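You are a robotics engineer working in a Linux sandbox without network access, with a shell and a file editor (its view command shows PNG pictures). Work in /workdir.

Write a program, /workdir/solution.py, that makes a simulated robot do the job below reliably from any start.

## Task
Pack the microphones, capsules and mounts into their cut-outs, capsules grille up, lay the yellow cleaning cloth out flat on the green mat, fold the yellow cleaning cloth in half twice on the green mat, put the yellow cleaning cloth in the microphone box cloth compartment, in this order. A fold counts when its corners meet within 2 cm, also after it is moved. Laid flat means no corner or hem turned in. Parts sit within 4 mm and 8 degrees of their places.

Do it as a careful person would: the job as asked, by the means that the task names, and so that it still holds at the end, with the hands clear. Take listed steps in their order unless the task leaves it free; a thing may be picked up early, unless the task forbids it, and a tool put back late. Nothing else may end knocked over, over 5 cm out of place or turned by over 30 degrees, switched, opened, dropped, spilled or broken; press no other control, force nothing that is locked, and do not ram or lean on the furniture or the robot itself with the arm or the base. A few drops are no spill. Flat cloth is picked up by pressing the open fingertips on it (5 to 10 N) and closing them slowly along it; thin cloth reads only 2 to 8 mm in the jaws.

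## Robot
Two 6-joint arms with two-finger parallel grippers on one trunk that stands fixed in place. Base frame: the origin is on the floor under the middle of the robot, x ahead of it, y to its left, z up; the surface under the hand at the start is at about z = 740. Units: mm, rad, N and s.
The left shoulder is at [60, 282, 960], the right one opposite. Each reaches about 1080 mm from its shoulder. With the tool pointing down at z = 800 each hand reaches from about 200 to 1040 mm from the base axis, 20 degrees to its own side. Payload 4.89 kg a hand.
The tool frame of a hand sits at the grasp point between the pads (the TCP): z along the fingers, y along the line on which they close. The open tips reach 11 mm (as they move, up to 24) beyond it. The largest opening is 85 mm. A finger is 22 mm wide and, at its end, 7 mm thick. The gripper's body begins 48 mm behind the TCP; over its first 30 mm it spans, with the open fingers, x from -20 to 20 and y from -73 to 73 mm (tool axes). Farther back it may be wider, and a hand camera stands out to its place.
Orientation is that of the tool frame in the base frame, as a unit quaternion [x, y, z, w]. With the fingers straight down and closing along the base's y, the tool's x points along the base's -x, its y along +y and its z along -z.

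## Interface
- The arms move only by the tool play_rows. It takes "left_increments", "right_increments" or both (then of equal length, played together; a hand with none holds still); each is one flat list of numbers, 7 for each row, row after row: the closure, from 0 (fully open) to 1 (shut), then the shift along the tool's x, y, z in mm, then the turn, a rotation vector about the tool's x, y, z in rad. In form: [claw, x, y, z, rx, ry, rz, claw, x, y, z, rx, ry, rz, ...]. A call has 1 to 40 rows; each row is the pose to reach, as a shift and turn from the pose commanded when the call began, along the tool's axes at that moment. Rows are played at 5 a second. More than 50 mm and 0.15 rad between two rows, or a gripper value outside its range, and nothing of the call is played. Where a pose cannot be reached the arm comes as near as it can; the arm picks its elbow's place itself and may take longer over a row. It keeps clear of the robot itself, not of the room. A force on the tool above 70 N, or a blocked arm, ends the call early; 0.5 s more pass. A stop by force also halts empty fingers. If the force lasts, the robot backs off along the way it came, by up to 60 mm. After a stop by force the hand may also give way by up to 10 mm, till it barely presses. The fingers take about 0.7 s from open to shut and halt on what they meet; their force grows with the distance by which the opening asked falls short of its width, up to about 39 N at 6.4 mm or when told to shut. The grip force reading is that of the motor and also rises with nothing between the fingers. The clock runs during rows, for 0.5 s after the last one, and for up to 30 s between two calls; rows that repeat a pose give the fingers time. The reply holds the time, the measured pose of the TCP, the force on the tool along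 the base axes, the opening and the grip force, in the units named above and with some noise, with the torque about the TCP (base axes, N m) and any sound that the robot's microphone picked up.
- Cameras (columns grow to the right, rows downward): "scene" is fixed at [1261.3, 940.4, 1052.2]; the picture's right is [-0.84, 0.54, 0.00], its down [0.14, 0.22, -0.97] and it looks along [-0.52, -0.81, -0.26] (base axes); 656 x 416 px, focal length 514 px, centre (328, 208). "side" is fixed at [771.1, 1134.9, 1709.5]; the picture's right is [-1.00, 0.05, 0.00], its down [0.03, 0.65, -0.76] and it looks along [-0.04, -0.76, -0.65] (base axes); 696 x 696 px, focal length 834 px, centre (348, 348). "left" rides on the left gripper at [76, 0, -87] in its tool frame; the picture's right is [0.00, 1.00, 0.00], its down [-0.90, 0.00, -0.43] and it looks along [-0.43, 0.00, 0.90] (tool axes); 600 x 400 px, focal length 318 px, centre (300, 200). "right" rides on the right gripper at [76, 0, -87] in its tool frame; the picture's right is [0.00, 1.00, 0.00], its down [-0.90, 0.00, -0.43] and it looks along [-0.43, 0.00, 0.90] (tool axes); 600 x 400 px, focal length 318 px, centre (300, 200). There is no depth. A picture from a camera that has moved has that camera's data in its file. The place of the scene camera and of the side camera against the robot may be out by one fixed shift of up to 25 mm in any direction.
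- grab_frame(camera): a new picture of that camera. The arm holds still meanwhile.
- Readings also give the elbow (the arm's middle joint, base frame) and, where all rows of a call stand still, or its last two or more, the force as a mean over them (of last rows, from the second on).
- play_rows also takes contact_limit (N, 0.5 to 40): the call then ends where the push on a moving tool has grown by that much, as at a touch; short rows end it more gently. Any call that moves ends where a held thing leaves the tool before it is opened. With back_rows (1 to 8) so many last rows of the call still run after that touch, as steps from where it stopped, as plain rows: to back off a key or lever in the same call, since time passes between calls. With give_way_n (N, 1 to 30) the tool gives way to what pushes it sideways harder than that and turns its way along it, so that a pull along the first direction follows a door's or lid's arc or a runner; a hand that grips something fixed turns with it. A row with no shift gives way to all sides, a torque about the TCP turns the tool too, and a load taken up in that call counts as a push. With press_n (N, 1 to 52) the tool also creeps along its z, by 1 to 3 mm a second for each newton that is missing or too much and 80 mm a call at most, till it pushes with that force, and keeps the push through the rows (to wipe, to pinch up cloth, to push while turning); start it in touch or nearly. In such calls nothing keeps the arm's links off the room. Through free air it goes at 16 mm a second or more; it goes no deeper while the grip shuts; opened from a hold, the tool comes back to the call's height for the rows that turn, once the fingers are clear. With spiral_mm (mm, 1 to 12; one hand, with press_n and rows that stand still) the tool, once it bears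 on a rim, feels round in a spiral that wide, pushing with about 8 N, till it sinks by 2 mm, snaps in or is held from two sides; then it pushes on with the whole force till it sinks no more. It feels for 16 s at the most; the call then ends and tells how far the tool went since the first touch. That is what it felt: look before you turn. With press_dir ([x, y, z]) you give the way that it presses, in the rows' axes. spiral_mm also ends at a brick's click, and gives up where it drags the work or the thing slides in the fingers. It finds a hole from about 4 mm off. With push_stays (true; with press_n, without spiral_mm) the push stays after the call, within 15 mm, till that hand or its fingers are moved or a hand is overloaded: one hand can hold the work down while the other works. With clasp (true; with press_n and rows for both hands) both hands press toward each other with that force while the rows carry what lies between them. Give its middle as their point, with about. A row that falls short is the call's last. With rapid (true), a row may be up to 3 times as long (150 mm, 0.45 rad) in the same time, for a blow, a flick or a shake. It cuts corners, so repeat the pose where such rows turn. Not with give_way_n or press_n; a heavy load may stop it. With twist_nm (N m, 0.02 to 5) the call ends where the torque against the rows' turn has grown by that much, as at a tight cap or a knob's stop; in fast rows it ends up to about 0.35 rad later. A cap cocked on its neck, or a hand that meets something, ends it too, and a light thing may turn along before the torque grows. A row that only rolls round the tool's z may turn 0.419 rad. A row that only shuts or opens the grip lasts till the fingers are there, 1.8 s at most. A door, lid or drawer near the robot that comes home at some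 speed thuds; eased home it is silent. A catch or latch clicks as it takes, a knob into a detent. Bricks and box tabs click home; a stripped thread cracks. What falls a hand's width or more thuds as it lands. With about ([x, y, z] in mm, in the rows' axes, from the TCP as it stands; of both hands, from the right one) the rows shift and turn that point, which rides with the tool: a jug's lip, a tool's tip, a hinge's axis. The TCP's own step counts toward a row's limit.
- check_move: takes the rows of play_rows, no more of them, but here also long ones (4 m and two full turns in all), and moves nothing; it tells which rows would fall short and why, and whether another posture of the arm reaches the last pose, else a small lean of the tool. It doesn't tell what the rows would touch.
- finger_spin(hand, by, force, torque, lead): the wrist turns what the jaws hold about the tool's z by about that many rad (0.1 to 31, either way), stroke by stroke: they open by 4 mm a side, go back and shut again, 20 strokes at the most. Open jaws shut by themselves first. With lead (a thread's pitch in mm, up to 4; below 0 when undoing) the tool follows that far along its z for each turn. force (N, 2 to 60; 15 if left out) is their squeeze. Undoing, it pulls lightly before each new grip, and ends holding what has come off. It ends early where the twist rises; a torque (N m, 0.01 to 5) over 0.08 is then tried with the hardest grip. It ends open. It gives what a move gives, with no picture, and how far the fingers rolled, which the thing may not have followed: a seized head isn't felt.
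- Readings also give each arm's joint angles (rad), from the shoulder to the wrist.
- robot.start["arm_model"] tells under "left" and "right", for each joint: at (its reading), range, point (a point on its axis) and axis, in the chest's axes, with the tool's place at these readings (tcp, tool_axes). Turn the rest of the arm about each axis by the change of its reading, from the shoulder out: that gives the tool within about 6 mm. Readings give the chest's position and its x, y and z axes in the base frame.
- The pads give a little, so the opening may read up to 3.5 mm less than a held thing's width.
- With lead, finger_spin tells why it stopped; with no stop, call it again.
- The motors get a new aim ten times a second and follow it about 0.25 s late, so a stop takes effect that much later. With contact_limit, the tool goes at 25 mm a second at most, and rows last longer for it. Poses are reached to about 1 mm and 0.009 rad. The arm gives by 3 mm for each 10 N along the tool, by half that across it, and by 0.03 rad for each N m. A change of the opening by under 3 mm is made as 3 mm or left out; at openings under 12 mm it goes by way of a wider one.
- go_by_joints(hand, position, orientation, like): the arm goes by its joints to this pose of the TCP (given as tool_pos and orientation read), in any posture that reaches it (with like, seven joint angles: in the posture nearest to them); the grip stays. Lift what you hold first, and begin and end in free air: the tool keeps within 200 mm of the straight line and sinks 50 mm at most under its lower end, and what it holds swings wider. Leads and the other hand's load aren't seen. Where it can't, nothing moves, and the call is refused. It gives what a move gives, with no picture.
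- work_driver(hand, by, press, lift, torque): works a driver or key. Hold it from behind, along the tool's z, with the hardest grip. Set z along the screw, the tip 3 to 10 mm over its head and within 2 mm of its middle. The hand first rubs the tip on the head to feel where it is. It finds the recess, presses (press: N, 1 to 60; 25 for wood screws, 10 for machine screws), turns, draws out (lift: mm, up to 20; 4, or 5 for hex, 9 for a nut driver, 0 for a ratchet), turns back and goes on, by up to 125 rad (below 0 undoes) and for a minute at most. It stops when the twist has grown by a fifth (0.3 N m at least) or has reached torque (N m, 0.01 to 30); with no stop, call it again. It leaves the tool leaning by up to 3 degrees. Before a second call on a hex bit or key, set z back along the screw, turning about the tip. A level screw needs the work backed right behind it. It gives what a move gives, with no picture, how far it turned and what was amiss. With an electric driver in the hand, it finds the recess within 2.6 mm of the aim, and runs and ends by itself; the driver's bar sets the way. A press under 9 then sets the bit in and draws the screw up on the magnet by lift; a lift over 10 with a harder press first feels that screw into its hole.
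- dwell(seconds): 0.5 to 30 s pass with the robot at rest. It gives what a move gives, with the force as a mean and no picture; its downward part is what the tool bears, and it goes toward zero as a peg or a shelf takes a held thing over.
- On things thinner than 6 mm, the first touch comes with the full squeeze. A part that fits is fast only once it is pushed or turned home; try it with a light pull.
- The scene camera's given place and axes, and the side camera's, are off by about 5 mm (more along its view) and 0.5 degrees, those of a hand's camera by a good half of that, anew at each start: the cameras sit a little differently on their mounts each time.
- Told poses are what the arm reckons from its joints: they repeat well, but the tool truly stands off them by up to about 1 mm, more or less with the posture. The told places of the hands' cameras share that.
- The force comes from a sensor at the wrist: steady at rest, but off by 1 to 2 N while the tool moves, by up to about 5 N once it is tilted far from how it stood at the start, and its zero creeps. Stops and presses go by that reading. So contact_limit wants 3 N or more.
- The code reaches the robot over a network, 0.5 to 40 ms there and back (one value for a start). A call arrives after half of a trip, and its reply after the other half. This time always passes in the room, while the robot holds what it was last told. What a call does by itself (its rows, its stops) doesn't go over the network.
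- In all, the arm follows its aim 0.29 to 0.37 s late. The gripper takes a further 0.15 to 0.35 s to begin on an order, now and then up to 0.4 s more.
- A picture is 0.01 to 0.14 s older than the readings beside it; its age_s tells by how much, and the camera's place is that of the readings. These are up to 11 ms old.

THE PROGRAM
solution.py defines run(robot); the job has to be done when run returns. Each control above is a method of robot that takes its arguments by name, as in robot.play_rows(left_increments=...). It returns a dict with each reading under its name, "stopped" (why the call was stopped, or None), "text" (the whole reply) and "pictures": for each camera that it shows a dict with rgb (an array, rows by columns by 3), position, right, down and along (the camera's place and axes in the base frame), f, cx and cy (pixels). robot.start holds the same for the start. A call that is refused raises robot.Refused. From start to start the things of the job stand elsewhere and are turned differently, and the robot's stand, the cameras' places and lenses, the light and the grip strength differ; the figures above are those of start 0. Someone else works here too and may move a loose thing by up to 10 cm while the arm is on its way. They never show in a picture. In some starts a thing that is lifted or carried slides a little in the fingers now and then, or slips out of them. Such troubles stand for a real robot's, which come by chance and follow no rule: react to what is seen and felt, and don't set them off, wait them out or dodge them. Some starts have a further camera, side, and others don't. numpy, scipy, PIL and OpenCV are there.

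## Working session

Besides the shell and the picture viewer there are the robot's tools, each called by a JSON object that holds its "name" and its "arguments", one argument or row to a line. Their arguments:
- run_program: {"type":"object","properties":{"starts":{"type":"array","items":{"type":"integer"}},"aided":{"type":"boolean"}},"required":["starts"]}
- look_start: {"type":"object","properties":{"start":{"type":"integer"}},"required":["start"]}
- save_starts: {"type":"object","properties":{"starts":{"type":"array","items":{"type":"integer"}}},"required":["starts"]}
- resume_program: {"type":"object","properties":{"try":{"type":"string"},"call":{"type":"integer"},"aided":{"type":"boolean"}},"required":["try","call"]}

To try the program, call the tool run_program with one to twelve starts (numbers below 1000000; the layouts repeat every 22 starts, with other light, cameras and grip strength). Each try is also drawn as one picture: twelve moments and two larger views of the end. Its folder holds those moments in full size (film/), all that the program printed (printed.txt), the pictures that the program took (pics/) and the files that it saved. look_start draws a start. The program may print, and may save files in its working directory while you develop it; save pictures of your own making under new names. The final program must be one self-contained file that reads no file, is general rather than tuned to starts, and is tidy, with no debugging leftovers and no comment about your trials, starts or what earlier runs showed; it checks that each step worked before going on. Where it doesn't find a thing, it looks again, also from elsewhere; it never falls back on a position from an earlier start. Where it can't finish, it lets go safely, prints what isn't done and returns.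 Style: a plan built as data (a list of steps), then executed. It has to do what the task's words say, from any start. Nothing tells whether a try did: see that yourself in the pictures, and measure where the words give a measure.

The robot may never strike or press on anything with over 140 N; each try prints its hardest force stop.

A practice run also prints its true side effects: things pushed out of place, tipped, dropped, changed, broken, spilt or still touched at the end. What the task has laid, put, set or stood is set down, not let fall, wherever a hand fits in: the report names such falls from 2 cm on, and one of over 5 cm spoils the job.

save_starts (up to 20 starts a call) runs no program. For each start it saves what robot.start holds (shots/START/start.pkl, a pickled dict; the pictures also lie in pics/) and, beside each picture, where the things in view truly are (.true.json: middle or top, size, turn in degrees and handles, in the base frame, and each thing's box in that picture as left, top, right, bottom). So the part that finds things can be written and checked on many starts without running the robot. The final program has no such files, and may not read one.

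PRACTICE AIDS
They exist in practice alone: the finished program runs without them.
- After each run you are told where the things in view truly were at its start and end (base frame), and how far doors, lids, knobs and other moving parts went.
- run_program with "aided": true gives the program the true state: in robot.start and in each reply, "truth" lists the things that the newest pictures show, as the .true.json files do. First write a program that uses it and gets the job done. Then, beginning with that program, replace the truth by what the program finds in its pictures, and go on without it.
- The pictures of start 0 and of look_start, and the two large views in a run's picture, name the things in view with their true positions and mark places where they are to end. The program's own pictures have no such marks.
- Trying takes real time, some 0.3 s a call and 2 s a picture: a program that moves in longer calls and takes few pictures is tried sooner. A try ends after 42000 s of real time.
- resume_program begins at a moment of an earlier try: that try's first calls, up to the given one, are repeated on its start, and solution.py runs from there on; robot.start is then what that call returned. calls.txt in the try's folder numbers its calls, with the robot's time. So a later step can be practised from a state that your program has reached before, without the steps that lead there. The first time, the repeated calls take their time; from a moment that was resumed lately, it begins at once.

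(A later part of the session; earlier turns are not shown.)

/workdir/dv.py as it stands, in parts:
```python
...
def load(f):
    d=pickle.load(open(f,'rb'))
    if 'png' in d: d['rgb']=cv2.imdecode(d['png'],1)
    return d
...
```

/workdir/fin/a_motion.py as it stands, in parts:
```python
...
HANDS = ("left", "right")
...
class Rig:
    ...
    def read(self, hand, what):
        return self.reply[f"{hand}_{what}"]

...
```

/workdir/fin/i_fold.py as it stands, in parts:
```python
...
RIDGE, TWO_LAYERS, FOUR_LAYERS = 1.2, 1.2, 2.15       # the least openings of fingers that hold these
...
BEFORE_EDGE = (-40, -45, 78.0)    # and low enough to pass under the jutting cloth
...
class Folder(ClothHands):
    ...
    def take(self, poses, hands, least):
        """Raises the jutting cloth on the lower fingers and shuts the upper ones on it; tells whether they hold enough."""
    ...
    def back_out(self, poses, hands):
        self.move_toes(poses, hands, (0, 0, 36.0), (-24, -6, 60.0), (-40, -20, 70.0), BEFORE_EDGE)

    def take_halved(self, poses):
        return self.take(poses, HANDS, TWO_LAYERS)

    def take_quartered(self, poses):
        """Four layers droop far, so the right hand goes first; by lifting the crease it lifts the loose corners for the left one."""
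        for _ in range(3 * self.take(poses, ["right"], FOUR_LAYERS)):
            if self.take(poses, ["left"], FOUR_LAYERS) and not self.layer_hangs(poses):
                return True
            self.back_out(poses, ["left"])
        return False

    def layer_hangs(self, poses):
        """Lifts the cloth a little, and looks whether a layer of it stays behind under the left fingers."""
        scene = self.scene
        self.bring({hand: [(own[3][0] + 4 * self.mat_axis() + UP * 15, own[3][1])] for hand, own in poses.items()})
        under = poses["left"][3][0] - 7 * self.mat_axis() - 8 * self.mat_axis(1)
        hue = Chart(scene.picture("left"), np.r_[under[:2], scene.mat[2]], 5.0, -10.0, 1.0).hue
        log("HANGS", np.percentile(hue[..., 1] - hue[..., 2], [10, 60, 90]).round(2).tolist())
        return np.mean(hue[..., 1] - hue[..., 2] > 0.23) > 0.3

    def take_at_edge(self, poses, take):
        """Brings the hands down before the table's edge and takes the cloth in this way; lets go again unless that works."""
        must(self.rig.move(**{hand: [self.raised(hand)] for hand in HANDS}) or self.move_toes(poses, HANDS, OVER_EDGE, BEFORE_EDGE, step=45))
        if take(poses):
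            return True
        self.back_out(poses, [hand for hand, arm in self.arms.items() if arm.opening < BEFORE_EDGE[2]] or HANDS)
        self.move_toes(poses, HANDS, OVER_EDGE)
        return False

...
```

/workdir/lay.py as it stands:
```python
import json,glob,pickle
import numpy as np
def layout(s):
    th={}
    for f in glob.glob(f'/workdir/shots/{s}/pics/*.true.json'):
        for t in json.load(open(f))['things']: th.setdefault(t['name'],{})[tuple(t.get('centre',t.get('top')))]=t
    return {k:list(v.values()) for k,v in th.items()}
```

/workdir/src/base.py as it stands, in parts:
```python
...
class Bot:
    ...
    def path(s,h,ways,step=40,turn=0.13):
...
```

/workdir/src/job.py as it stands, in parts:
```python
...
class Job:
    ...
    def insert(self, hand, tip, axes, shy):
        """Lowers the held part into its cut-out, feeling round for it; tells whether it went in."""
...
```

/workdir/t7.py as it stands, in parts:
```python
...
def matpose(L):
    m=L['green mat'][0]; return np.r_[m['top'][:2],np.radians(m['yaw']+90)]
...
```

```bash
cd /workdir; python3 - <<'E'
import re
p='fin/i_fold.py'; s=open(p).read()
old=s[s.index("    def take_halved"):s.index("    def layer_hangs")]
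new='''    def take_halved(self, poses):
        taken = self.take(poses, HANDS, TWO_LAYERS)
        if not taken:
            self.back_out(poses, HANDS)
        return taken

    def take_quartered(self, poses):
        """Four layers droop far, so the right hand goes first; by lifting the crease it lifts the loose corners for the left one."""
        if self.take(poses, ["right"], FOUR_LAYERS):
            for _ in range(3):
                if self.take(poses, ["left"], FOUR_LAYERS) and not self.layer_hangs(poses):
                    return True
                self.back_out(poses, ["left"])
        self.back_out(poses, ["right"])
        return False

'''
s=s.replace(old,new)
s=s.replace('''        self.back_out(poses, [hand for hand, arm in self.arms.items() if arm.opening < BEFORE_EDGE[2]] or HANDS)
''','')
s=s.replace("hue[..., 2] > 0.23)","hue[..., 2] > 0.21)")
open(p,'w').write(s)
E
ls -t exp*.py | head -3; cat exp22.py | head -60; sed -n 1,80p fake2.py; cat old/fin_B/i_fold.py | sed -n '/def scoop/,/def bring/p'
```

```text
exp22.py
exp21.py
exp19.py
def main(robot):
    job=Job3(robot); job.locate_box(); job.calibrate(job.nearer_hand(job.box))
    for kind in ('microphone','mount','capsule'):
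        for i in (1,0): job.pack(kind,i); log('PACKED',kind,i,robot.t)
    job.inspect(); print('done',robot.t)
"""Dry run: kinematic robot, painted world (table, mat, box taken from truth, polygon cloth)."""
import sys,os,runpy,pickle,numpy as np,cv2,dv
from fake import Fake,Rot
from lay import layout
from t7 import matpose
class Fake2(Fake):
    def __init__(s,n):
        s.start=pickle.load(open(f'/workdir/shots/{n}/start.pkl','rb')); L=layout(n); s.T=[t for v in L.values() for t in v]; s.start['truth']=s.T; s.cur=dict(s.start); s.t=0
        s.mat=matpose(L); b=L['microphone box'][0]; s.box=np.r_[b['centre'][:2],np.radians(b['yaw'])]
        s.poly=np.array([(10,232),(-40,300),(-120,440),(-170,380),(-120,266)],float)
    def grab_frame(s,camera):
        p=dict(s.start['pictures'].get(camera,s.start['pictures']['scene']))
        if camera in('left','right'):
            A=Rot.from_quat(s.cur[camera+'_orientation']).as_matrix()
            p.update(position=s.cur[camera+'_tool_pos']+A@[76,0,-87],right=A[:,1],down=A@dv.unit([-.9,0,-.43]),along=A@dv.unit([-.43,0,.9]))
            w=dv.on_level(p,np.dstack(np.meshgrid(np.arange(600),np.arange(400))),740.); q=dv.within(s.mat,w); x,y=q[...,0],q[...,1]
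            im=np.zeros((400,600,3),np.uint8); im[:]=(90,30,30); im[(x>-214)&(x<610)&(y>-655)]=(200,160,115)
            im[(abs(x)<185)&(abs(y)<200)]=(70,115,85); im[(x>90)&(x<300)&(y>-625)&(y<-505)]=(150,20,20)
            im[dv.clearance(w,s.box,dv.BOX_HALF)<0]=(40,50,90)
            M=np.zeros((1200,1200),np.uint8); cv2.fillPoly(M,[(s.poly+600).round().astype(np.int32)],255)
            im[dv.sample(M,q[...,:2]+600)>127]=(225,180,60); p['rgb']=im
        return {'pictures':{camera:p},'truth':s.T,'stopped':None}
def square(x0,y0,a=295,b=295): return np.array([(x0,y0),(x0+a,y0),(x0+a,y0+b),(x0,y0+b)],float)
if __name__=='__main__':
  for n in sys.argv[1:]:
    f=Fake2(int(n)); os.makedirs('/tmp/f',exist_ok=True); os.chdir('/tmp/f'); os.environ['W']='4'
    src=open('/workdir/solution.py').read(); G={}; exec(compile(src,'/workdir/solution.py','exec'),G)
    J=G['Job2']
    def lb(j): j.box=f.box.copy()
    def cal(j,h): j.errors[h]=np.zeros(6)
    def insp(j,a=0): f.box=j.box; return j.look('left',j.box,340)
    J.locate_box=lb; J.calibrate=cal; J.inspect=insp; J.track_box=lambda j,p:True
    see=J.see_cloth; k=[0]; x0=-110 if n=='15' else -183
    polys=[f.poly,np.array([(x0+150,-205),(x0+260,-60),(x0+200,190),(x0+60,30)],float),square(x0+5,-180,270,280),square(x0,-192,292,292)]
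    def see2(j):
        if k[0]<4: f.poly=polys[k[0]]
        k[0]+=1; return see(j)
    J.see_cloth=see2; to=J.turn_over
    def to2(j,g,goals,layers,low=True):
        f.poly=square(x0,-192,146,292) if layers==1 else square(x0,-46 if low else -201,146,146); return to(j,g,goals,layers,low)
    J.turn_over=to2; J.holds=lambda j,h,l=1:j.arms[h].opening==0
    pr=f.play_rows
    def pr2(**kw):
        if kw.get('contact_limit')==3: kw['left_increments']=kw['left_increments'][:21]; return dict(pr(**kw),stopped='touch')
        return dict(pr(**kw),stopped=None)
    f.play_rows=pr2
    G['run'](f); print(n,'ok',round(f.t)); os.system('grep -E "^(parking|Trace|  File|[A-Za-z]*Error|Halt|fold|no |PINCH|CARRY|SEEN)" /tmp/f/log.txt | sed "s/PINCH 0//;s/([0-9.]*, /(/g;s/left/L/;s/right/R/" | tr -d "\'" | tr "\n" " "; echo'); os.chdir('/workdir')
    def scoop(self, y):
        """The stations at which a hand comes down before the table's edge, reaches under the jutting cloth and holds it."""
        scene = self.scene
        return [Station(scene.on_mat(scene.edge + x, y, z), scene.mat[2], SCOOP, opening)
                for x, z, opening in ((-20, 85, 70.0), (-20, -15, 70.0), (22, -15, 70.0), (-6, 4, 0.0))]

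    def take_at_edge(self, poses, least):
        """Raises the jutting cloth on the lower fingers and shuts the upper ones on it; lets go again unless both hold all its layers."""
        rig, ahead = self.rig, self.mat_axis()

        def ways(*steps):
            return {hand: [on_toe(own[3][0] + ahead * (x - 11 * abs(own[3][1][:, 0] @ ahead)) + UP * z, own[3][1], opening)
                           for x, z, opening in steps] for hand, own in poses.items()}

        must(rig.move(**{hand: [self.raised(hand)] + way for hand, way in ways((-40, 60, 70.0), (-40, -40, 70.0)).items()}))
        rising = [(2, -32, 70.0), (-7, -20, 62.0), (-8, -8, 48.0)] + [(0, 0, opening) for opening in (36, 28, 20, 13, GATHERED)]
        if not (rig.move(step=12, hold=1, **ways((2, -40, 70.0))) or rig.move(step=8, **ways(*rising))):
            self.shut(HANDS)
            log("EDGE", [(rig.read(hand, "opening"), rig.read(hand, "grip_force")) for hand in HANDS])
            if all(self.holds(hand, least) for hand in HANDS):
                return True
        rig.move(step=12, **ways((0, 0, 36.0), (-4, -30, 70.0), (-40, -40, 70.0), (-40, 60, 70.0)))
        return False

    def bring(self, poses):
```

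```bash
cd /workdir; cat fin/f_pack.py
```

```text
# ---------------------------------------------------------------- packing

GRIP_HEIGHT = {"microphone": 8.0, "capsule": 13.0, "mount": 15.5}     # fingertips over the part's underside
GRIP_WIDTH = {"microphone": 20.0, "capsule": 21.0, "mount": 12.0}
CARRY = 46.0                      # a carried part's underside over the table
LEAST_ROOM = 2.5                  # for the fingers beside a part
PROBES = [(0, 0), (1, 0), (-1, 0), (0, 1), (0, -1), (1, 1), (-1, -1), (1, -1), (-1, 1), (2, 0), (-2, 0), (0, 2), (0, -2)]
UNTIPPED = [(lean, lean) for lean in sorted(np.arange(-0.5, 0.51, 0.05), key=abs)]      # the hand's leans, first and last
TIPPED = {0.0: [(-0.79, 0.52)], np.pi: [(0.52, -0.79)]}                                 # by its yaw against the part's
QUARTERS = [(-55, 15), (55, 15), (55, -95), (-55, -95), (55, 110), (-55, 110)]          # of the box, for closer looks

Grasp = namedtuple("Grasp", "hand yaw last_yaw lean last_lean shift")


def width_of(part):
    return GRIP_WIDTH[part.kind] if part.stands else part.size[1]


def fingertips(part, grasp):
    """The pose in which the fingertips take the part; one that has fallen, low down and near its foot."""
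    x, z = (0.0, GRIP_HEIGHT[part.kind]) if part.stands else (9.5 - part.size[0] / 2, 2.0)
    tip = placed(part.pose, [x, 0, part.level + z + 11 * abs(np.sin(grasp.lean))])
    return tip + grasp.shift * heading(grasp.yaw), tool_down(grasp.yaw, grasp.lean)


class Packer:
    """Moves the parts into their cut-outs, and the box over the table."""

    def __init__(self, scene):
        self.scene, self.rig, self.arms = scene, scene.rig, scene.arms
        self.home = None

    def cut_out(self, kind, index):
        return cut_out(self.scene.box, kind, index)

    def parts_in(self, picture):
        return find_parts(picture, self.scene.box, self.scene.packed)

    def free_spot(self, part, others):
        """The pose on the compartment's floor with the most room round the part; a fallen one points to the nearer arm."""
        box, reach = self.scene.box, max(part.size[0] / 2 - 17, 0)
        spots = placed(box, [[(x + share * reach, y, 0) for share in (0, -1, -0.5, 0.5, 1)]
                             for x in range(-90, 91, 10) for y in range(-10, 141, 10)])
        rooms = np.min([-clearance(spots, compartment_of(box), COMPARTMENT_HALF)] + [gap_to(other, spots) for other in others], axis=(0, 2))
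        arm = self.arms[self.scene.nearer_hand(box)]
        spot = spots[np.argmax(np.minimum(rooms, 55) - 0.05 * np.linalg.norm(spots[:, 0] - arm.base, axis=1)), 0]
        return np.r_[spot[:2], box[2] if part.stands else arm.bearing(spot) + np.pi]

    def room(self, points, others):
        """The least gap between these points and the walls and parts that reach up to them."""
        box = self.scene.box
        x, y, z = within(box, points).T
        solids = [(gap_to(other, points), other.level + other.size[2]) for other in others]
        solids += [(abs(clearance(points, box, np.add(INNER_HALF, 3))) - 3, RIM),
                   (np.where(abs(x) < INNER_HALF[0], abs(y - DIVIDER) - 3, np.inf), RIM)]
        return min(np.min(gaps[z < top + 1], initial=20.0) for gaps, top in solids)

    def finger_room(self, part, grasp, others):
        """The gap that is left beside the fingers when they touch the part."""
        tip, axes = fingertips(part, grasp)
        corners = [(x, side * (width_of(part) / 2 + 9.5 - z / 10), z) for x in (-11, 0, 11) for side in (-1, 1) for z in (0, -12, -24)]
        return self.room(tip + corners @ axes.T, others)

    def plan_grasp(self, part, goal, others):
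        """The best way to take the part to the goal. A microphone keeps the way that its head points; a fallen part is tipped up."""
        circle_of_yaws, sides = np.radians(np.arange(0, 360, 15)), (0.0, np.pi)
        if not part.stands:
            ways = [(part.pose[2] + side, yaw, TIPPED[side], 0.0) for side in sides for yaw in circle_of_yaws]
            ways += [(part.pose[2] + side, goal[2] + side, UNTIPPED, 12.0) for side in sides]
        elif part.kind == "capsule":
            ways = [(yaw, yaw + more, UNTIPPED, 0.0) for yaw in circle_of_yaws for more in (0.0, 0.5, -0.5, 1.0, -1.0)]
        else:
            ways = [(part.pose[2] + first, goal[2] + second, UNTIPPED, 0.0) for first in sides for second in sides]
        tips, choices = (at(part.pose, TABLE + 16), at(goal, TABLE + 16)), []
        for (hand, arm), (*yaws, options, cost) in itertools.product(self.arms.items(), ways):
            leans = next((leans for leans in options if all(arm.reaches(tip + UP * rise, tool_down(yaw, lean), 6.0)
                                                            for tip, yaw, lean in zip(tips, yaws, leans) for rise in (0, 60))), None)
            if leans is None:
                continue
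            rolls = [arm.posture(tip, tool_down(yaw, lean))[1] for tip, yaw, lean in zip(tips, yaws, leans)]
            cost += (6 * abs(leans[0]) + 0.5 * abs(rolls[1] - rolls[0]) + 0.1 * np.abs(rolls).sum() + 0.1 * (hand == "right")
                     + 0.8 * (hand not in self.scene.errors) + 5.0 * (part.kind == "microphone" and np.cos(yaws[1] - yaws[0]) < 0))
            for shift in (0.0, 22.0, -22.0) if part.kind == "microphone" else (0.0,):
                grasp = Grasp(hand, *yaws, *leans, shift)
                room = self.finger_room(part, grasp, others)
                choices.append((cost + 0.1 * abs(shift) + 0.5 * max(0.0, 8.0 - room) + 30 * (room < LEAST_ROOM), grasp))
        if not choices:
            raise Halt(f"the {part.kind} is out of reach")
        return min(choices)[1]

    def seated(self, picture, kind, index):
        """Whether the picture shows the part's top just where it is when the part sits in this cut-out."""
        goal = self.cut_out(kind, index)
        pose, share, _ = fit_outline([picture], top_outline(kind, FLOOR), goal, (4, 3, 2))
        marks = {"microphone": [(x, 0) for x in range(-40, 41, 10)], "mount": [(0, 0), (2, 0), (-2, 0)],
                 "capsule": [9.6 * heading(angle)[:2] for angle in np.arange(12) * np.pi / 6]}[kind]
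        top = project(picture, placed(pose, [[(*mark, FLOOR + SIZES[kind][2]) for mark in marks]]))
        foam = project(picture, placed(self.scene.box, [[(x, -103.5, FOAM) for x in range(-100, 101, 10)]]))
        red = picture["rgb"][..., 0].astype(np.float32)
        glow = np.median(sample(red, top)) / np.median(sample(red, foam)[in_sight(picture, foam)])
        log("seated?", kind, index, (pose - goal)[:2], round(share, 2), round(glow, 2))
        ends_blurred = kind == "microphone" and picture["position"][2] > TABLE + 260
        return np.linalg.norm((pose - goal)[:2]) < 2.5 and (share > (0.55 if kind == "microphone" else 0.6) or ends_blurred) and glow > 1.3

    def search(self, kind, index, attempt):
        """The loose part of this kind that is nearest to its cut-out, or None; the other parts; and whether it was examined."""
        scene, goal = self.scene, self.cut_out(kind, index)
        looks = [partial(scene.inspect, attempt)] + [partial(self.look_closely, placed(scene.box, [*spot, 0]), 260) for spot in QUARTERS]
        for look in looks:
            parts = self.parts_in(look())
            for part in sorted(parts[len(scene.packed):], key=lambda part: np.linalg.norm((part.pose - goal)[:2])):
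                others = [other for other in parts if other is not part]
                if part.kind != kind:
                    continue
                if not attempt and part.stands and clearance(at(part.pose, 0), compartment_of(scene.box), COMPARTMENT_HALF) < 0:
                    return part, others, False
                part, others = self.examine(part, others)
                if part:
                    return part, others, True
        return None, [], False

    def look_closely(self, point, height):
        hand = self.scene.nearer_hand(point)
        self.scene.calibrate(hand)
        return self.scene.look(hand, point, height)

    def examine(self, part, others):
        """The part as a close look from above shows it, standing or fallen, or None; and the other parts."""
        picture = self.look_closely(part.pose, 200)
        seen = self.parts_in(picture)[len(self.scene.packed):]
        found = next((each for each in seen if each.kind == part.kind and np.linalg.norm((each.pose - part.pose)[:2]) < 20), None)
        if found is None:
            return None, others
        others = [each for each in others + seen if gap_to(found, at(each.pose, 0)) > 4]
        if part.kind == "mount":
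            return examine_mount(picture, found), others
        return (found if found.stands else examine_capsule(picture, found)), others

    def pack(self, kind, index):
        """Brings a part into this cut-out. After a failed try it looks closer; what has fallen is stood up, what is hemmed in is nudged."""
        tried = []
        while (kind, index) not in self.scene.packed:
            part, others, examined = self.search(kind, index, len(tried))
            if part is None or len(tried) == 14:
                raise Halt(f"no {kind} goes into this cut-out" if part else f"no loose {kind} is to be seen")
            tried.append(part.pose)
            goal = self.cut_out(kind, index) if part.stands else self.free_spot(part, others)
            grasp = self.plan_grasp(part, goal, others)
            stuck = sum(np.linalg.norm((pose - part.pose)[:2]) < 3 for pose in tried) % 3 == 0
            log("PART", kind, within(self.scene.box, at(part.pose, 0))[:2], round(np.degrees(wrap(part.pose[2] - self.scene.box[2]))), part.level, part.size, part.stands, np.round([*grasp[1:], self.finger_room(part, grasp, others)], 2).tolist())
            if stuck or self.finger_room(part, grasp, others) < LEAST_ROOM:
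                self.nudge(part, others)
            elif part.stands:
                self.transfer(part, index, others, examined)
            elif self.take(part, grasp, others):
                self.set_down(grasp, goal)

    def check(self):
        """Looks whether all parts still sit in their cut-outs; those that don't count as unpacked again."""
        doubtful = set(self.scene.packed)
        for attempt in range(4):
            picture = self.scene.inspect(attempt)
            doubtful = {place for place in doubtful if not self.seated(picture, *place)}
            if not doubtful:
                return
        self.scene.packed -= doubtful
        raise Halt("a part has left its cut-out")

    def transfer(self, part, index, others, examined):
        """One try at bringing the part into its cut-out. If it doesn't go in, it is set down where there is room."""
        kind, scene = part.kind, self.scene
        places = [(kind, each) for each in (0, 1) if np.linalg.norm((part.pose - self.cut_out(kind, each))[:2]) < 3.5]
        for _ in range(3):
            grasp = self.plan_grasp(part, self.cut_out(kind, index), others)
            scene.calibrate(grasp.hand)
            scene.go(grasp.hand, at(part.pose, TABLE + HOVER + part.level - FLOOR), tool_down(grasp.yaw, grasp.lean))
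            picture = scene.picture(grasp.hand)
            if not scene.track_box(picture):
                return
            if places and self.seated(picture, *places[0]):
                return scene.packed.update(places)
            near = [seen.pose for seen in self.parts_in(picture) if seen.kind == kind and seen.stands
                    and np.linalg.norm((seen.pose - part.pose)[:2]) < (3 if examined else 15)] + [part.pose] * examined
            if not near:
                return
            twist = 0.0 if kind == "capsule" else wrap(near[0][2] - part.pose[2], np.pi)
            part, grasp = part._replace(pose=np.r_[near[0][:2], part.pose[2] + twist]), grasp._replace(yaw=grasp.yaw + twist)
            if abs(twist) < 0.15:
                break
        hand, arm, last_yaw = grasp.hand, self.arms[grasp.hand], grasp.last_yaw - scene.box[2]
        if not self.take(part, grasp, others):
            return
        ahead, grip = heading(grasp.yaw) @ (arm.tip - at(part.pose, 0)), arm.tip[2] - TABLE - part.level

        def seat(height):
            yaw = last_yaw + scene.box[2]
            return at(self.cut_out(kind, index), TABLE + height + grip) + ahead * heading(yaw), tool_down(yaw, grasp.lean)

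        stopped = self.rig.move(step=22, hold=2, **{hand: [(at(arm.tip, TABLE + CARRY + grip),), seat(CARRY)]})
        if self.rig.read(hand, "opening") < GRIP_WIDTH[kind] - 5:
            log("lost it")
            return self.let_go(hand, 30.0)
        if stopped or not (scene.track_box(scene.picture(hand))
                           and self.insert(hand, *seat(FLOOR), max(0.0, FOAM - FLOOR + 0.5 - GRIP_HEIGHT[kind]))):
            log("put back")
            return self.set_down(grasp, self.free_spot(part, others))
        self.let_go(hand, GRIP_WIDTH[kind] + 9)
        scene.go(hand, at(self.cut_out(kind, index), TABLE + HOVER), arm.axes)
        picture = scene.picture(hand)
        if scene.track_box(picture) and self.seated(picture, kind, index):
            scene.packed.add((kind, index))

    def take(self, part, grasp, others):
        (tip, axes), room = fingertips(part, grasp), self.finger_room(part, grasp, others)
        if not part.stands:
            self.scene.go(grasp.hand, at(tip, TABLE + HOVER), axes)
        log("grasp", part.kind, grasp.hand, np.degrees([grasp.yaw, grasp.lean]), round(room, 1), within(self.scene.box, tip))
        return self.grasp(grasp.hand, tip, axes, width_of(part) + np.clip(1.2 * room, 3.5, 16), width_of(part))

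    def grasp(self, hand, tip, axes, opening, width):
        """Comes down from above, at most to the first touch, and shuts the fingers; True if they then hold a thing of this width."""
        rig, arm = self.rig, self.arms[hand]
        must(rig.move(step=8, hold=1, **{hand: [(at(tip, max(tip[2] + 29, TABLE + 52)), axes, opening)]}))
        arm.sync(rig.reply)
        rig.move(hold=1, options={"contact_limit": 5}, **{hand: [(tip, axes)]})
        if arm.tip[2] < tip[2] + 11:
            rig.move(**{hand: [(None, None, 0.0)]})
            arm.sync(rig.reply)
            if abs(rig.read(hand, "opening") - width) < 2.5:
                return True
        self.let_go(hand, opening)
        return False

    def set_down(self, grasp, spot):
        """Sets the held part down on this spot of the compartment's floor, by touch."""
        hand, axes = grasp.hand, tool_down(grasp.last_yaw, grasp.last_lean)
        arm, opening = self.arms[hand], self.rig.read(hand, "opening")
        spot = at(spot, TABLE + FLOOR) + grasp.shift * heading(grasp.last_yaw)
        self.rig.move(step=22, **{hand: [(at(arm.tip, TABLE + 70),), (at(spot, TABLE + 70), axes), (spot + UP * 36,)]})
        self.rig.move(step=2, options={"contact_limit": 4}, **{hand: [(spot + UP * (1 + 11 * abs(np.sin(grasp.last_lean))),)]})
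        self.let_go(hand, opening + 12)

    def nudge(self, part, others):
        """Strokes the part's top with the shut fingertips, so that it rolls or slides away from what is nearest to it."""
        half = np.divide(part.size[:2], 2)
        outline = placed(part.pose, [(x, y, part.level + 5) for x in np.linspace(-half[0], half[0], 9) for y in (-half[1], half[1])])
        ways = [heading(part.pose[2] + angle) for angle in np.radians([90, -90, 60, -60, 120, -120, 30, -30, 150, -150, 0, 180])]
        way = max(ways, key=lambda way: sum(self.room(outline + step * way, others) for step in (3, 8)))
        hand, top = self.scene.nearer_hand(part.pose), at(part.pose, TABLE + 62) + 2 * way
        arm = self.arms[hand]
        log("NUDGE", within(self.scene.box, top), round(np.degrees(wrap(angle_of(way) - self.scene.box[2]))))
        self.scene.go(hand, top, tool_down(arm.bearing(top) + wrap(angle_of(way) - arm.bearing(top), np.pi)), 0.0)
        if self.rig.move(step=2, options={"contact_limit": 3}, **{hand: [(at(top, TABLE + part.level + 12),)]}):
            self.rig.move(step=3, **{hand: [(arm.tip + 16 * way - 1.5 * UP,), (arm.tip + 28 * way + UP,)]})
        self.let_go(hand, 0.0)

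    def insert(self, hand, tip, axes, shy):
        """Lowers the held part into its cut-out, feeling round for it; tells whether it went in."""
        arm, depth = self.arms[hand], FOAM - FLOOR
        self.rig.move(step=10, hold=2, options={"contact_limit": 5}, **{hand: [(tip + UP * (depth + 4), axes)]})
        arm.sync(self.rig.reply)
        for x, y in PROBES:
            goal = tip + 0.9 * (x * unit(at(axes[:, 0], 0)) + y * axes[:, 1])
            if x or y:
                self.rig.move(hold=1, **{hand: [(arm.tip + UP * 2.5,), (at(goal, arm.tip[2] + 2.5), axes)]})
            self.rig.move(step=1.2, options={"contact_limit": 3.5}, **{hand: [(at(goal, arm.tip[2] - 0.5), axes), (goal + UP * shy,)]})
            log("probe", x, y, np.array(self.rig.read(hand, "tool_pos")) + TIP * axes[:, 2] - tip, self.rig.read(hand, "ft_torque"))
            if arm.tip[2] - tip[2] < depth - 3.5:
                return True
        return False

    def let_go(self, hand, opening):
        arm = self.arms[hand]
        self.rig.move(**{hand: [(None, None, opening)]})
        self.rig.move(step=15, **{hand: [(at(arm.tip, max(arm.tip[2], TABLE + 55)),)]})

    # ------------------------------------------------------------ moving the box

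    def parking(self):
        """The nearest pose for the box, over bare table, that leaves the mat free and the compartment within reach."""
        scene, bare = self.scene, False
        for y in (-500, -230):
            chart, seen = bare_table(scene.look("right", scene.on_mat(100, y), 520, scene.mat[2] + np.pi / 2), scene.mat, scene.box)
            bare = bare | seen
        solid = ndimage.binary_opening(~bare, np.ones((2, 1))) | ndimage.binary_opening(~bare, np.ones((1, 2)))
        room = np.float32(chart.scale * ndimage.distance_transform_edt(~ndimage.binary_propagation(solid, mask=~bare)))
        rim = np.array(rectangle((0, 0), BOX_HALF, 0, 25, (0, 0), "red"))[:, :3] * [1, 1, 0]
        shifts = np.array([scene.on_mat(x, y) - scene.on_mat(0, 0) for x in range(-300, 451, 15) for y in range(-330, 100, 8)])

        def swept(points, twist, share=1.0):
            return placed(scene.box + [0, 0, twist], points) + share * shifts[:, None]

        def crowding(rims, margin):
            return 20 * np.maximum(margin - sample(room, chart.cell(rims)), 0).sum(1)

        choices = []
        for twist in np.radians(np.arange(-90, 91, 5)):
            turning = [placed(scene.box + [0, 0, share * twist], rim) for share in (0.25, 0.5, 0.75, 1.0)]
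            cost = (np.linalg.norm(shifts, axis=1) + 200 * abs(twist) + crowding(turning, 7).sum()
                    + sum(crowding(swept(rim, twist, share), margin) for share, margin in ((0.33, 9), (0.67, 14), (1.0, 14))))
            x, y, _ = np.moveaxis(within(scene.mat, swept(rim, twist)), 2, 0)
            cost += 10 * np.maximum(np.minimum(y + 238, 250 - x), 0).max(1)
            middle = swept([[0, COMPARTMENT, 0]], twist)[:, 0, :2]
            cost += 3 * sum(np.maximum(np.linalg.norm(middle - self.arms[hand].base[:2], axis=1) - reach, 0)
                            for hand, reach in zip(HANDS, (740, 820)))
            choices.append((cost.min(), *shifts[cost.argmin(), :2], twist))
        log("parking", within(scene.mat, at(scene.box + min(choices)[1:], 0))[:2], np.array(min(choices)) * [1, 1, 1, 57.3])
        return scene.box + min(choices)[1:]

    def slide_box(self, goal, tolerance, turn_first):
        """Slides the box by its divider to this pose; it is turned on the spot, before or after that."""
        scene = self.scene

        def pose(box):
            return placed(box, [0, DIVIDER, FOAM + 2.5 + 11 * abs(np.sin(lean))]), tool_down(box[2] + side, lean)

        for attempt in range(6):
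            scene.inspect(attempt)
            goal = np.r_[goal[:2], scene.box[2] + wrap(goal[2] - scene.box[2])]
            log("box miss", np.linalg.norm((goal - scene.box)[:2]), np.degrees(goal[2] - scene.box[2]))
            if np.linalg.norm((goal - scene.box)[:2]) + 150 * abs(goal[2] - scene.box[2]) < tolerance:
                return
            between = np.r_[scene.box[:2], goal[2]] if turn_first else np.r_[goal[:2], scene.box[2]]
            path, choices = np.r_[np.linspace(scene.box, between, 4), np.linspace(between, goal, 4)[1:]], []
            for (hand, arm), side, lean in itertools.product(self.arms.items(), (0, np.pi), np.arange(-0.5, 0.51, 0.05)):
                poses = [pose(box) for box in path]
                rolls = np.array([arm.posture(*each)[1] for each in poses])
                if np.ptp(rolls) < 2.5 and all(arm.reaches(tip + UP * rise, axes, 6) for tip, axes in poses for rise in (0, 55)):
                    choices.append((6 * abs(lean) + 0.1 * abs(rolls).max() + 0.8 * (hand not in scene.errors), hand, side, lean))
            if not choices:
                break
            _, hand, side, lean = min(choices)
            tip, axes = pose(scene.box)
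            scene.go(hand, at(tip, TABLE + HOVER), axes)
            if hand in scene.errors and not scene.track_box(scene.picture(hand)):
                continue
            if self.grasp(hand, *pose(scene.box), 24.0, 4.5):
                self.rig.move(step=12, hold=1, **{hand: [pose(box) for box in path[1:]]})
                scene.box = goal
                self.let_go(hand, 24.0)
        raise Halt("the box does not come to its place")

    def park_box(self):
        self.scene.inspect()
        if self.home is None:
            self.home = self.scene.box
        self.slide_box(self.parking(), 15.0, True)

    def return_box(self):
        if self.home is not None:
            self.slide_box(self.home, 8.0, False)
```

```bash
cd /workdir; ls shots/15/pics; python3 - <<'E'
import sys; sys.path.insert(0,'.')
import numpy as np
from lay import layout
from t7 import matpose
import pickle
for n in range(22):
    L=layout(n); m=matpose(L); b=L['microphone box'][0]
    s=pickle.load(open(f'shots/{n}/start.pkl','rb'))
    print(n,m[:2].round(),np.degrees(m[2]).round(),b['centre'],round(b['yaw']), s['chest position'])
print(layout(15).keys())
E
```

```text
000_left.json
000_left.png
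000_left.true.json
000_right.json
000_right.png
000_right.true.json
000_scene.json
000_scene.png
000_scene.true.json
000_side.json
000_side.png
000_side.true.json
0 [845. 279.] -45.0 [550.0, 83.0, 754.0] -49 [0.1, -0.1, 960.1]
1 [845. 350.] -45.0 [725.0, 58.0, 754.0] -124 [0.0, 0.1, 960.0]
2 [845. 350.] -45.0 [745.0, 128.0, 754.0] -112 [-0.2, 0.1, 959.9]
3 [845. 350.] -45.0 [755.0, 47.0, 754.0] -127 [-0.2, 0.0, 960.0]
4 [845. 279.] -45.0 [677.0, 77.0, 754.0] -143 [0.0, -0.0, 960.0]
5 [845. 279.] -45.0 [740.0, 8.0, 754.0] 158 [-0.1, -0.0, 960.0]
6 [845. 279.] -45.0 [678.0, 146.0, 754.0] 35 [0.0, 0.1, 960.1]
7 [845. 279.] -45.0 [682.0, 124.0, 754.0] 166 [0.1, -0.0, 960.0]
8 [845. 279.] -45.0 [722.0, -9.0, 754.0] -123 [-0.0, -0.1, 960.0]
9 [845. 350.] -45.0 [711.0, 95.0, 754.0] -84 [-0.1, -0.1, 960.1]
10 [880. 314.] -45.0 [796.0, 66.0, 754.0] 7 [0.0, 0.0, 960.0]
11 [845. 350.] -45.0 [742.0, 89.0, 754.0] 92 [-0.1, 0.0, 960.1]
12 [845. 350.] -45.0 [675.0, 139.0, 754.0] -80 [0.1, 0.2, 960.1]
13 [845. 350.] -45.0 [672.0, 49.0, 754.0] 48 [-0.1, 0.0, 959.9]
14 [845. 279.] -45.0 [689.0, 93.0, 754.0] 164 [0.0, -0.2, 960.1]
15 [400. 195.] 0.0 [493.0, -83.0, 754.0] 63 [-0.0, -0.0, 959.8]
16 [845. 279.] -45.0 [693.0, 41.0, 754.0] 42 [-0.1, -0.0, 959.9]
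17 [845. 279.] -45.0 [646.0, 187.0, 754.0] -50 [0.3, -0.0, 960.1]
18 [845. 350.] -45.0 [706.0, 7.0, 754.0] -137 [0.0, -0.0, 959.9]
19 [845. 350.] -45.0 [715.0, 102.0, 754.0] 112 [-0.1, -0.1, 960.0]
20 [845. 208.] -45.0 [693.0, -89.0, 754.0] 36 [-0.1, 0.0, 959.9]
21 [845. 279.] -45.0 [704.0, 50.0, 754.0] -168 [-0.1, -0.1, 959.8]
dict_keys(['microphone box', 'pencil microphone', 'microphone capsule', 'swivel mount', 'yellow cleaning cloth', 'green mat', 'microphone box cloth compartment', 'red jack lead', 'red jack plug', 'blue jack lead', 'blue jack plug'])
```

View /workdir/shots/15/pics/000_scene.png

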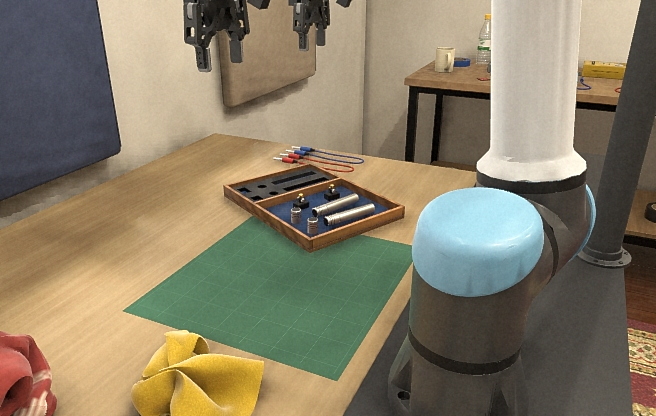

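View /workdir/shots/15/pics/000_side.png

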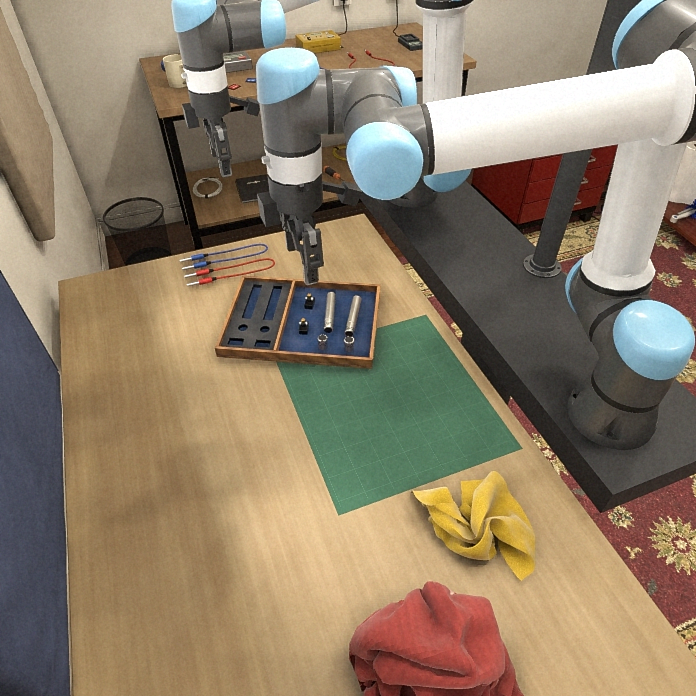

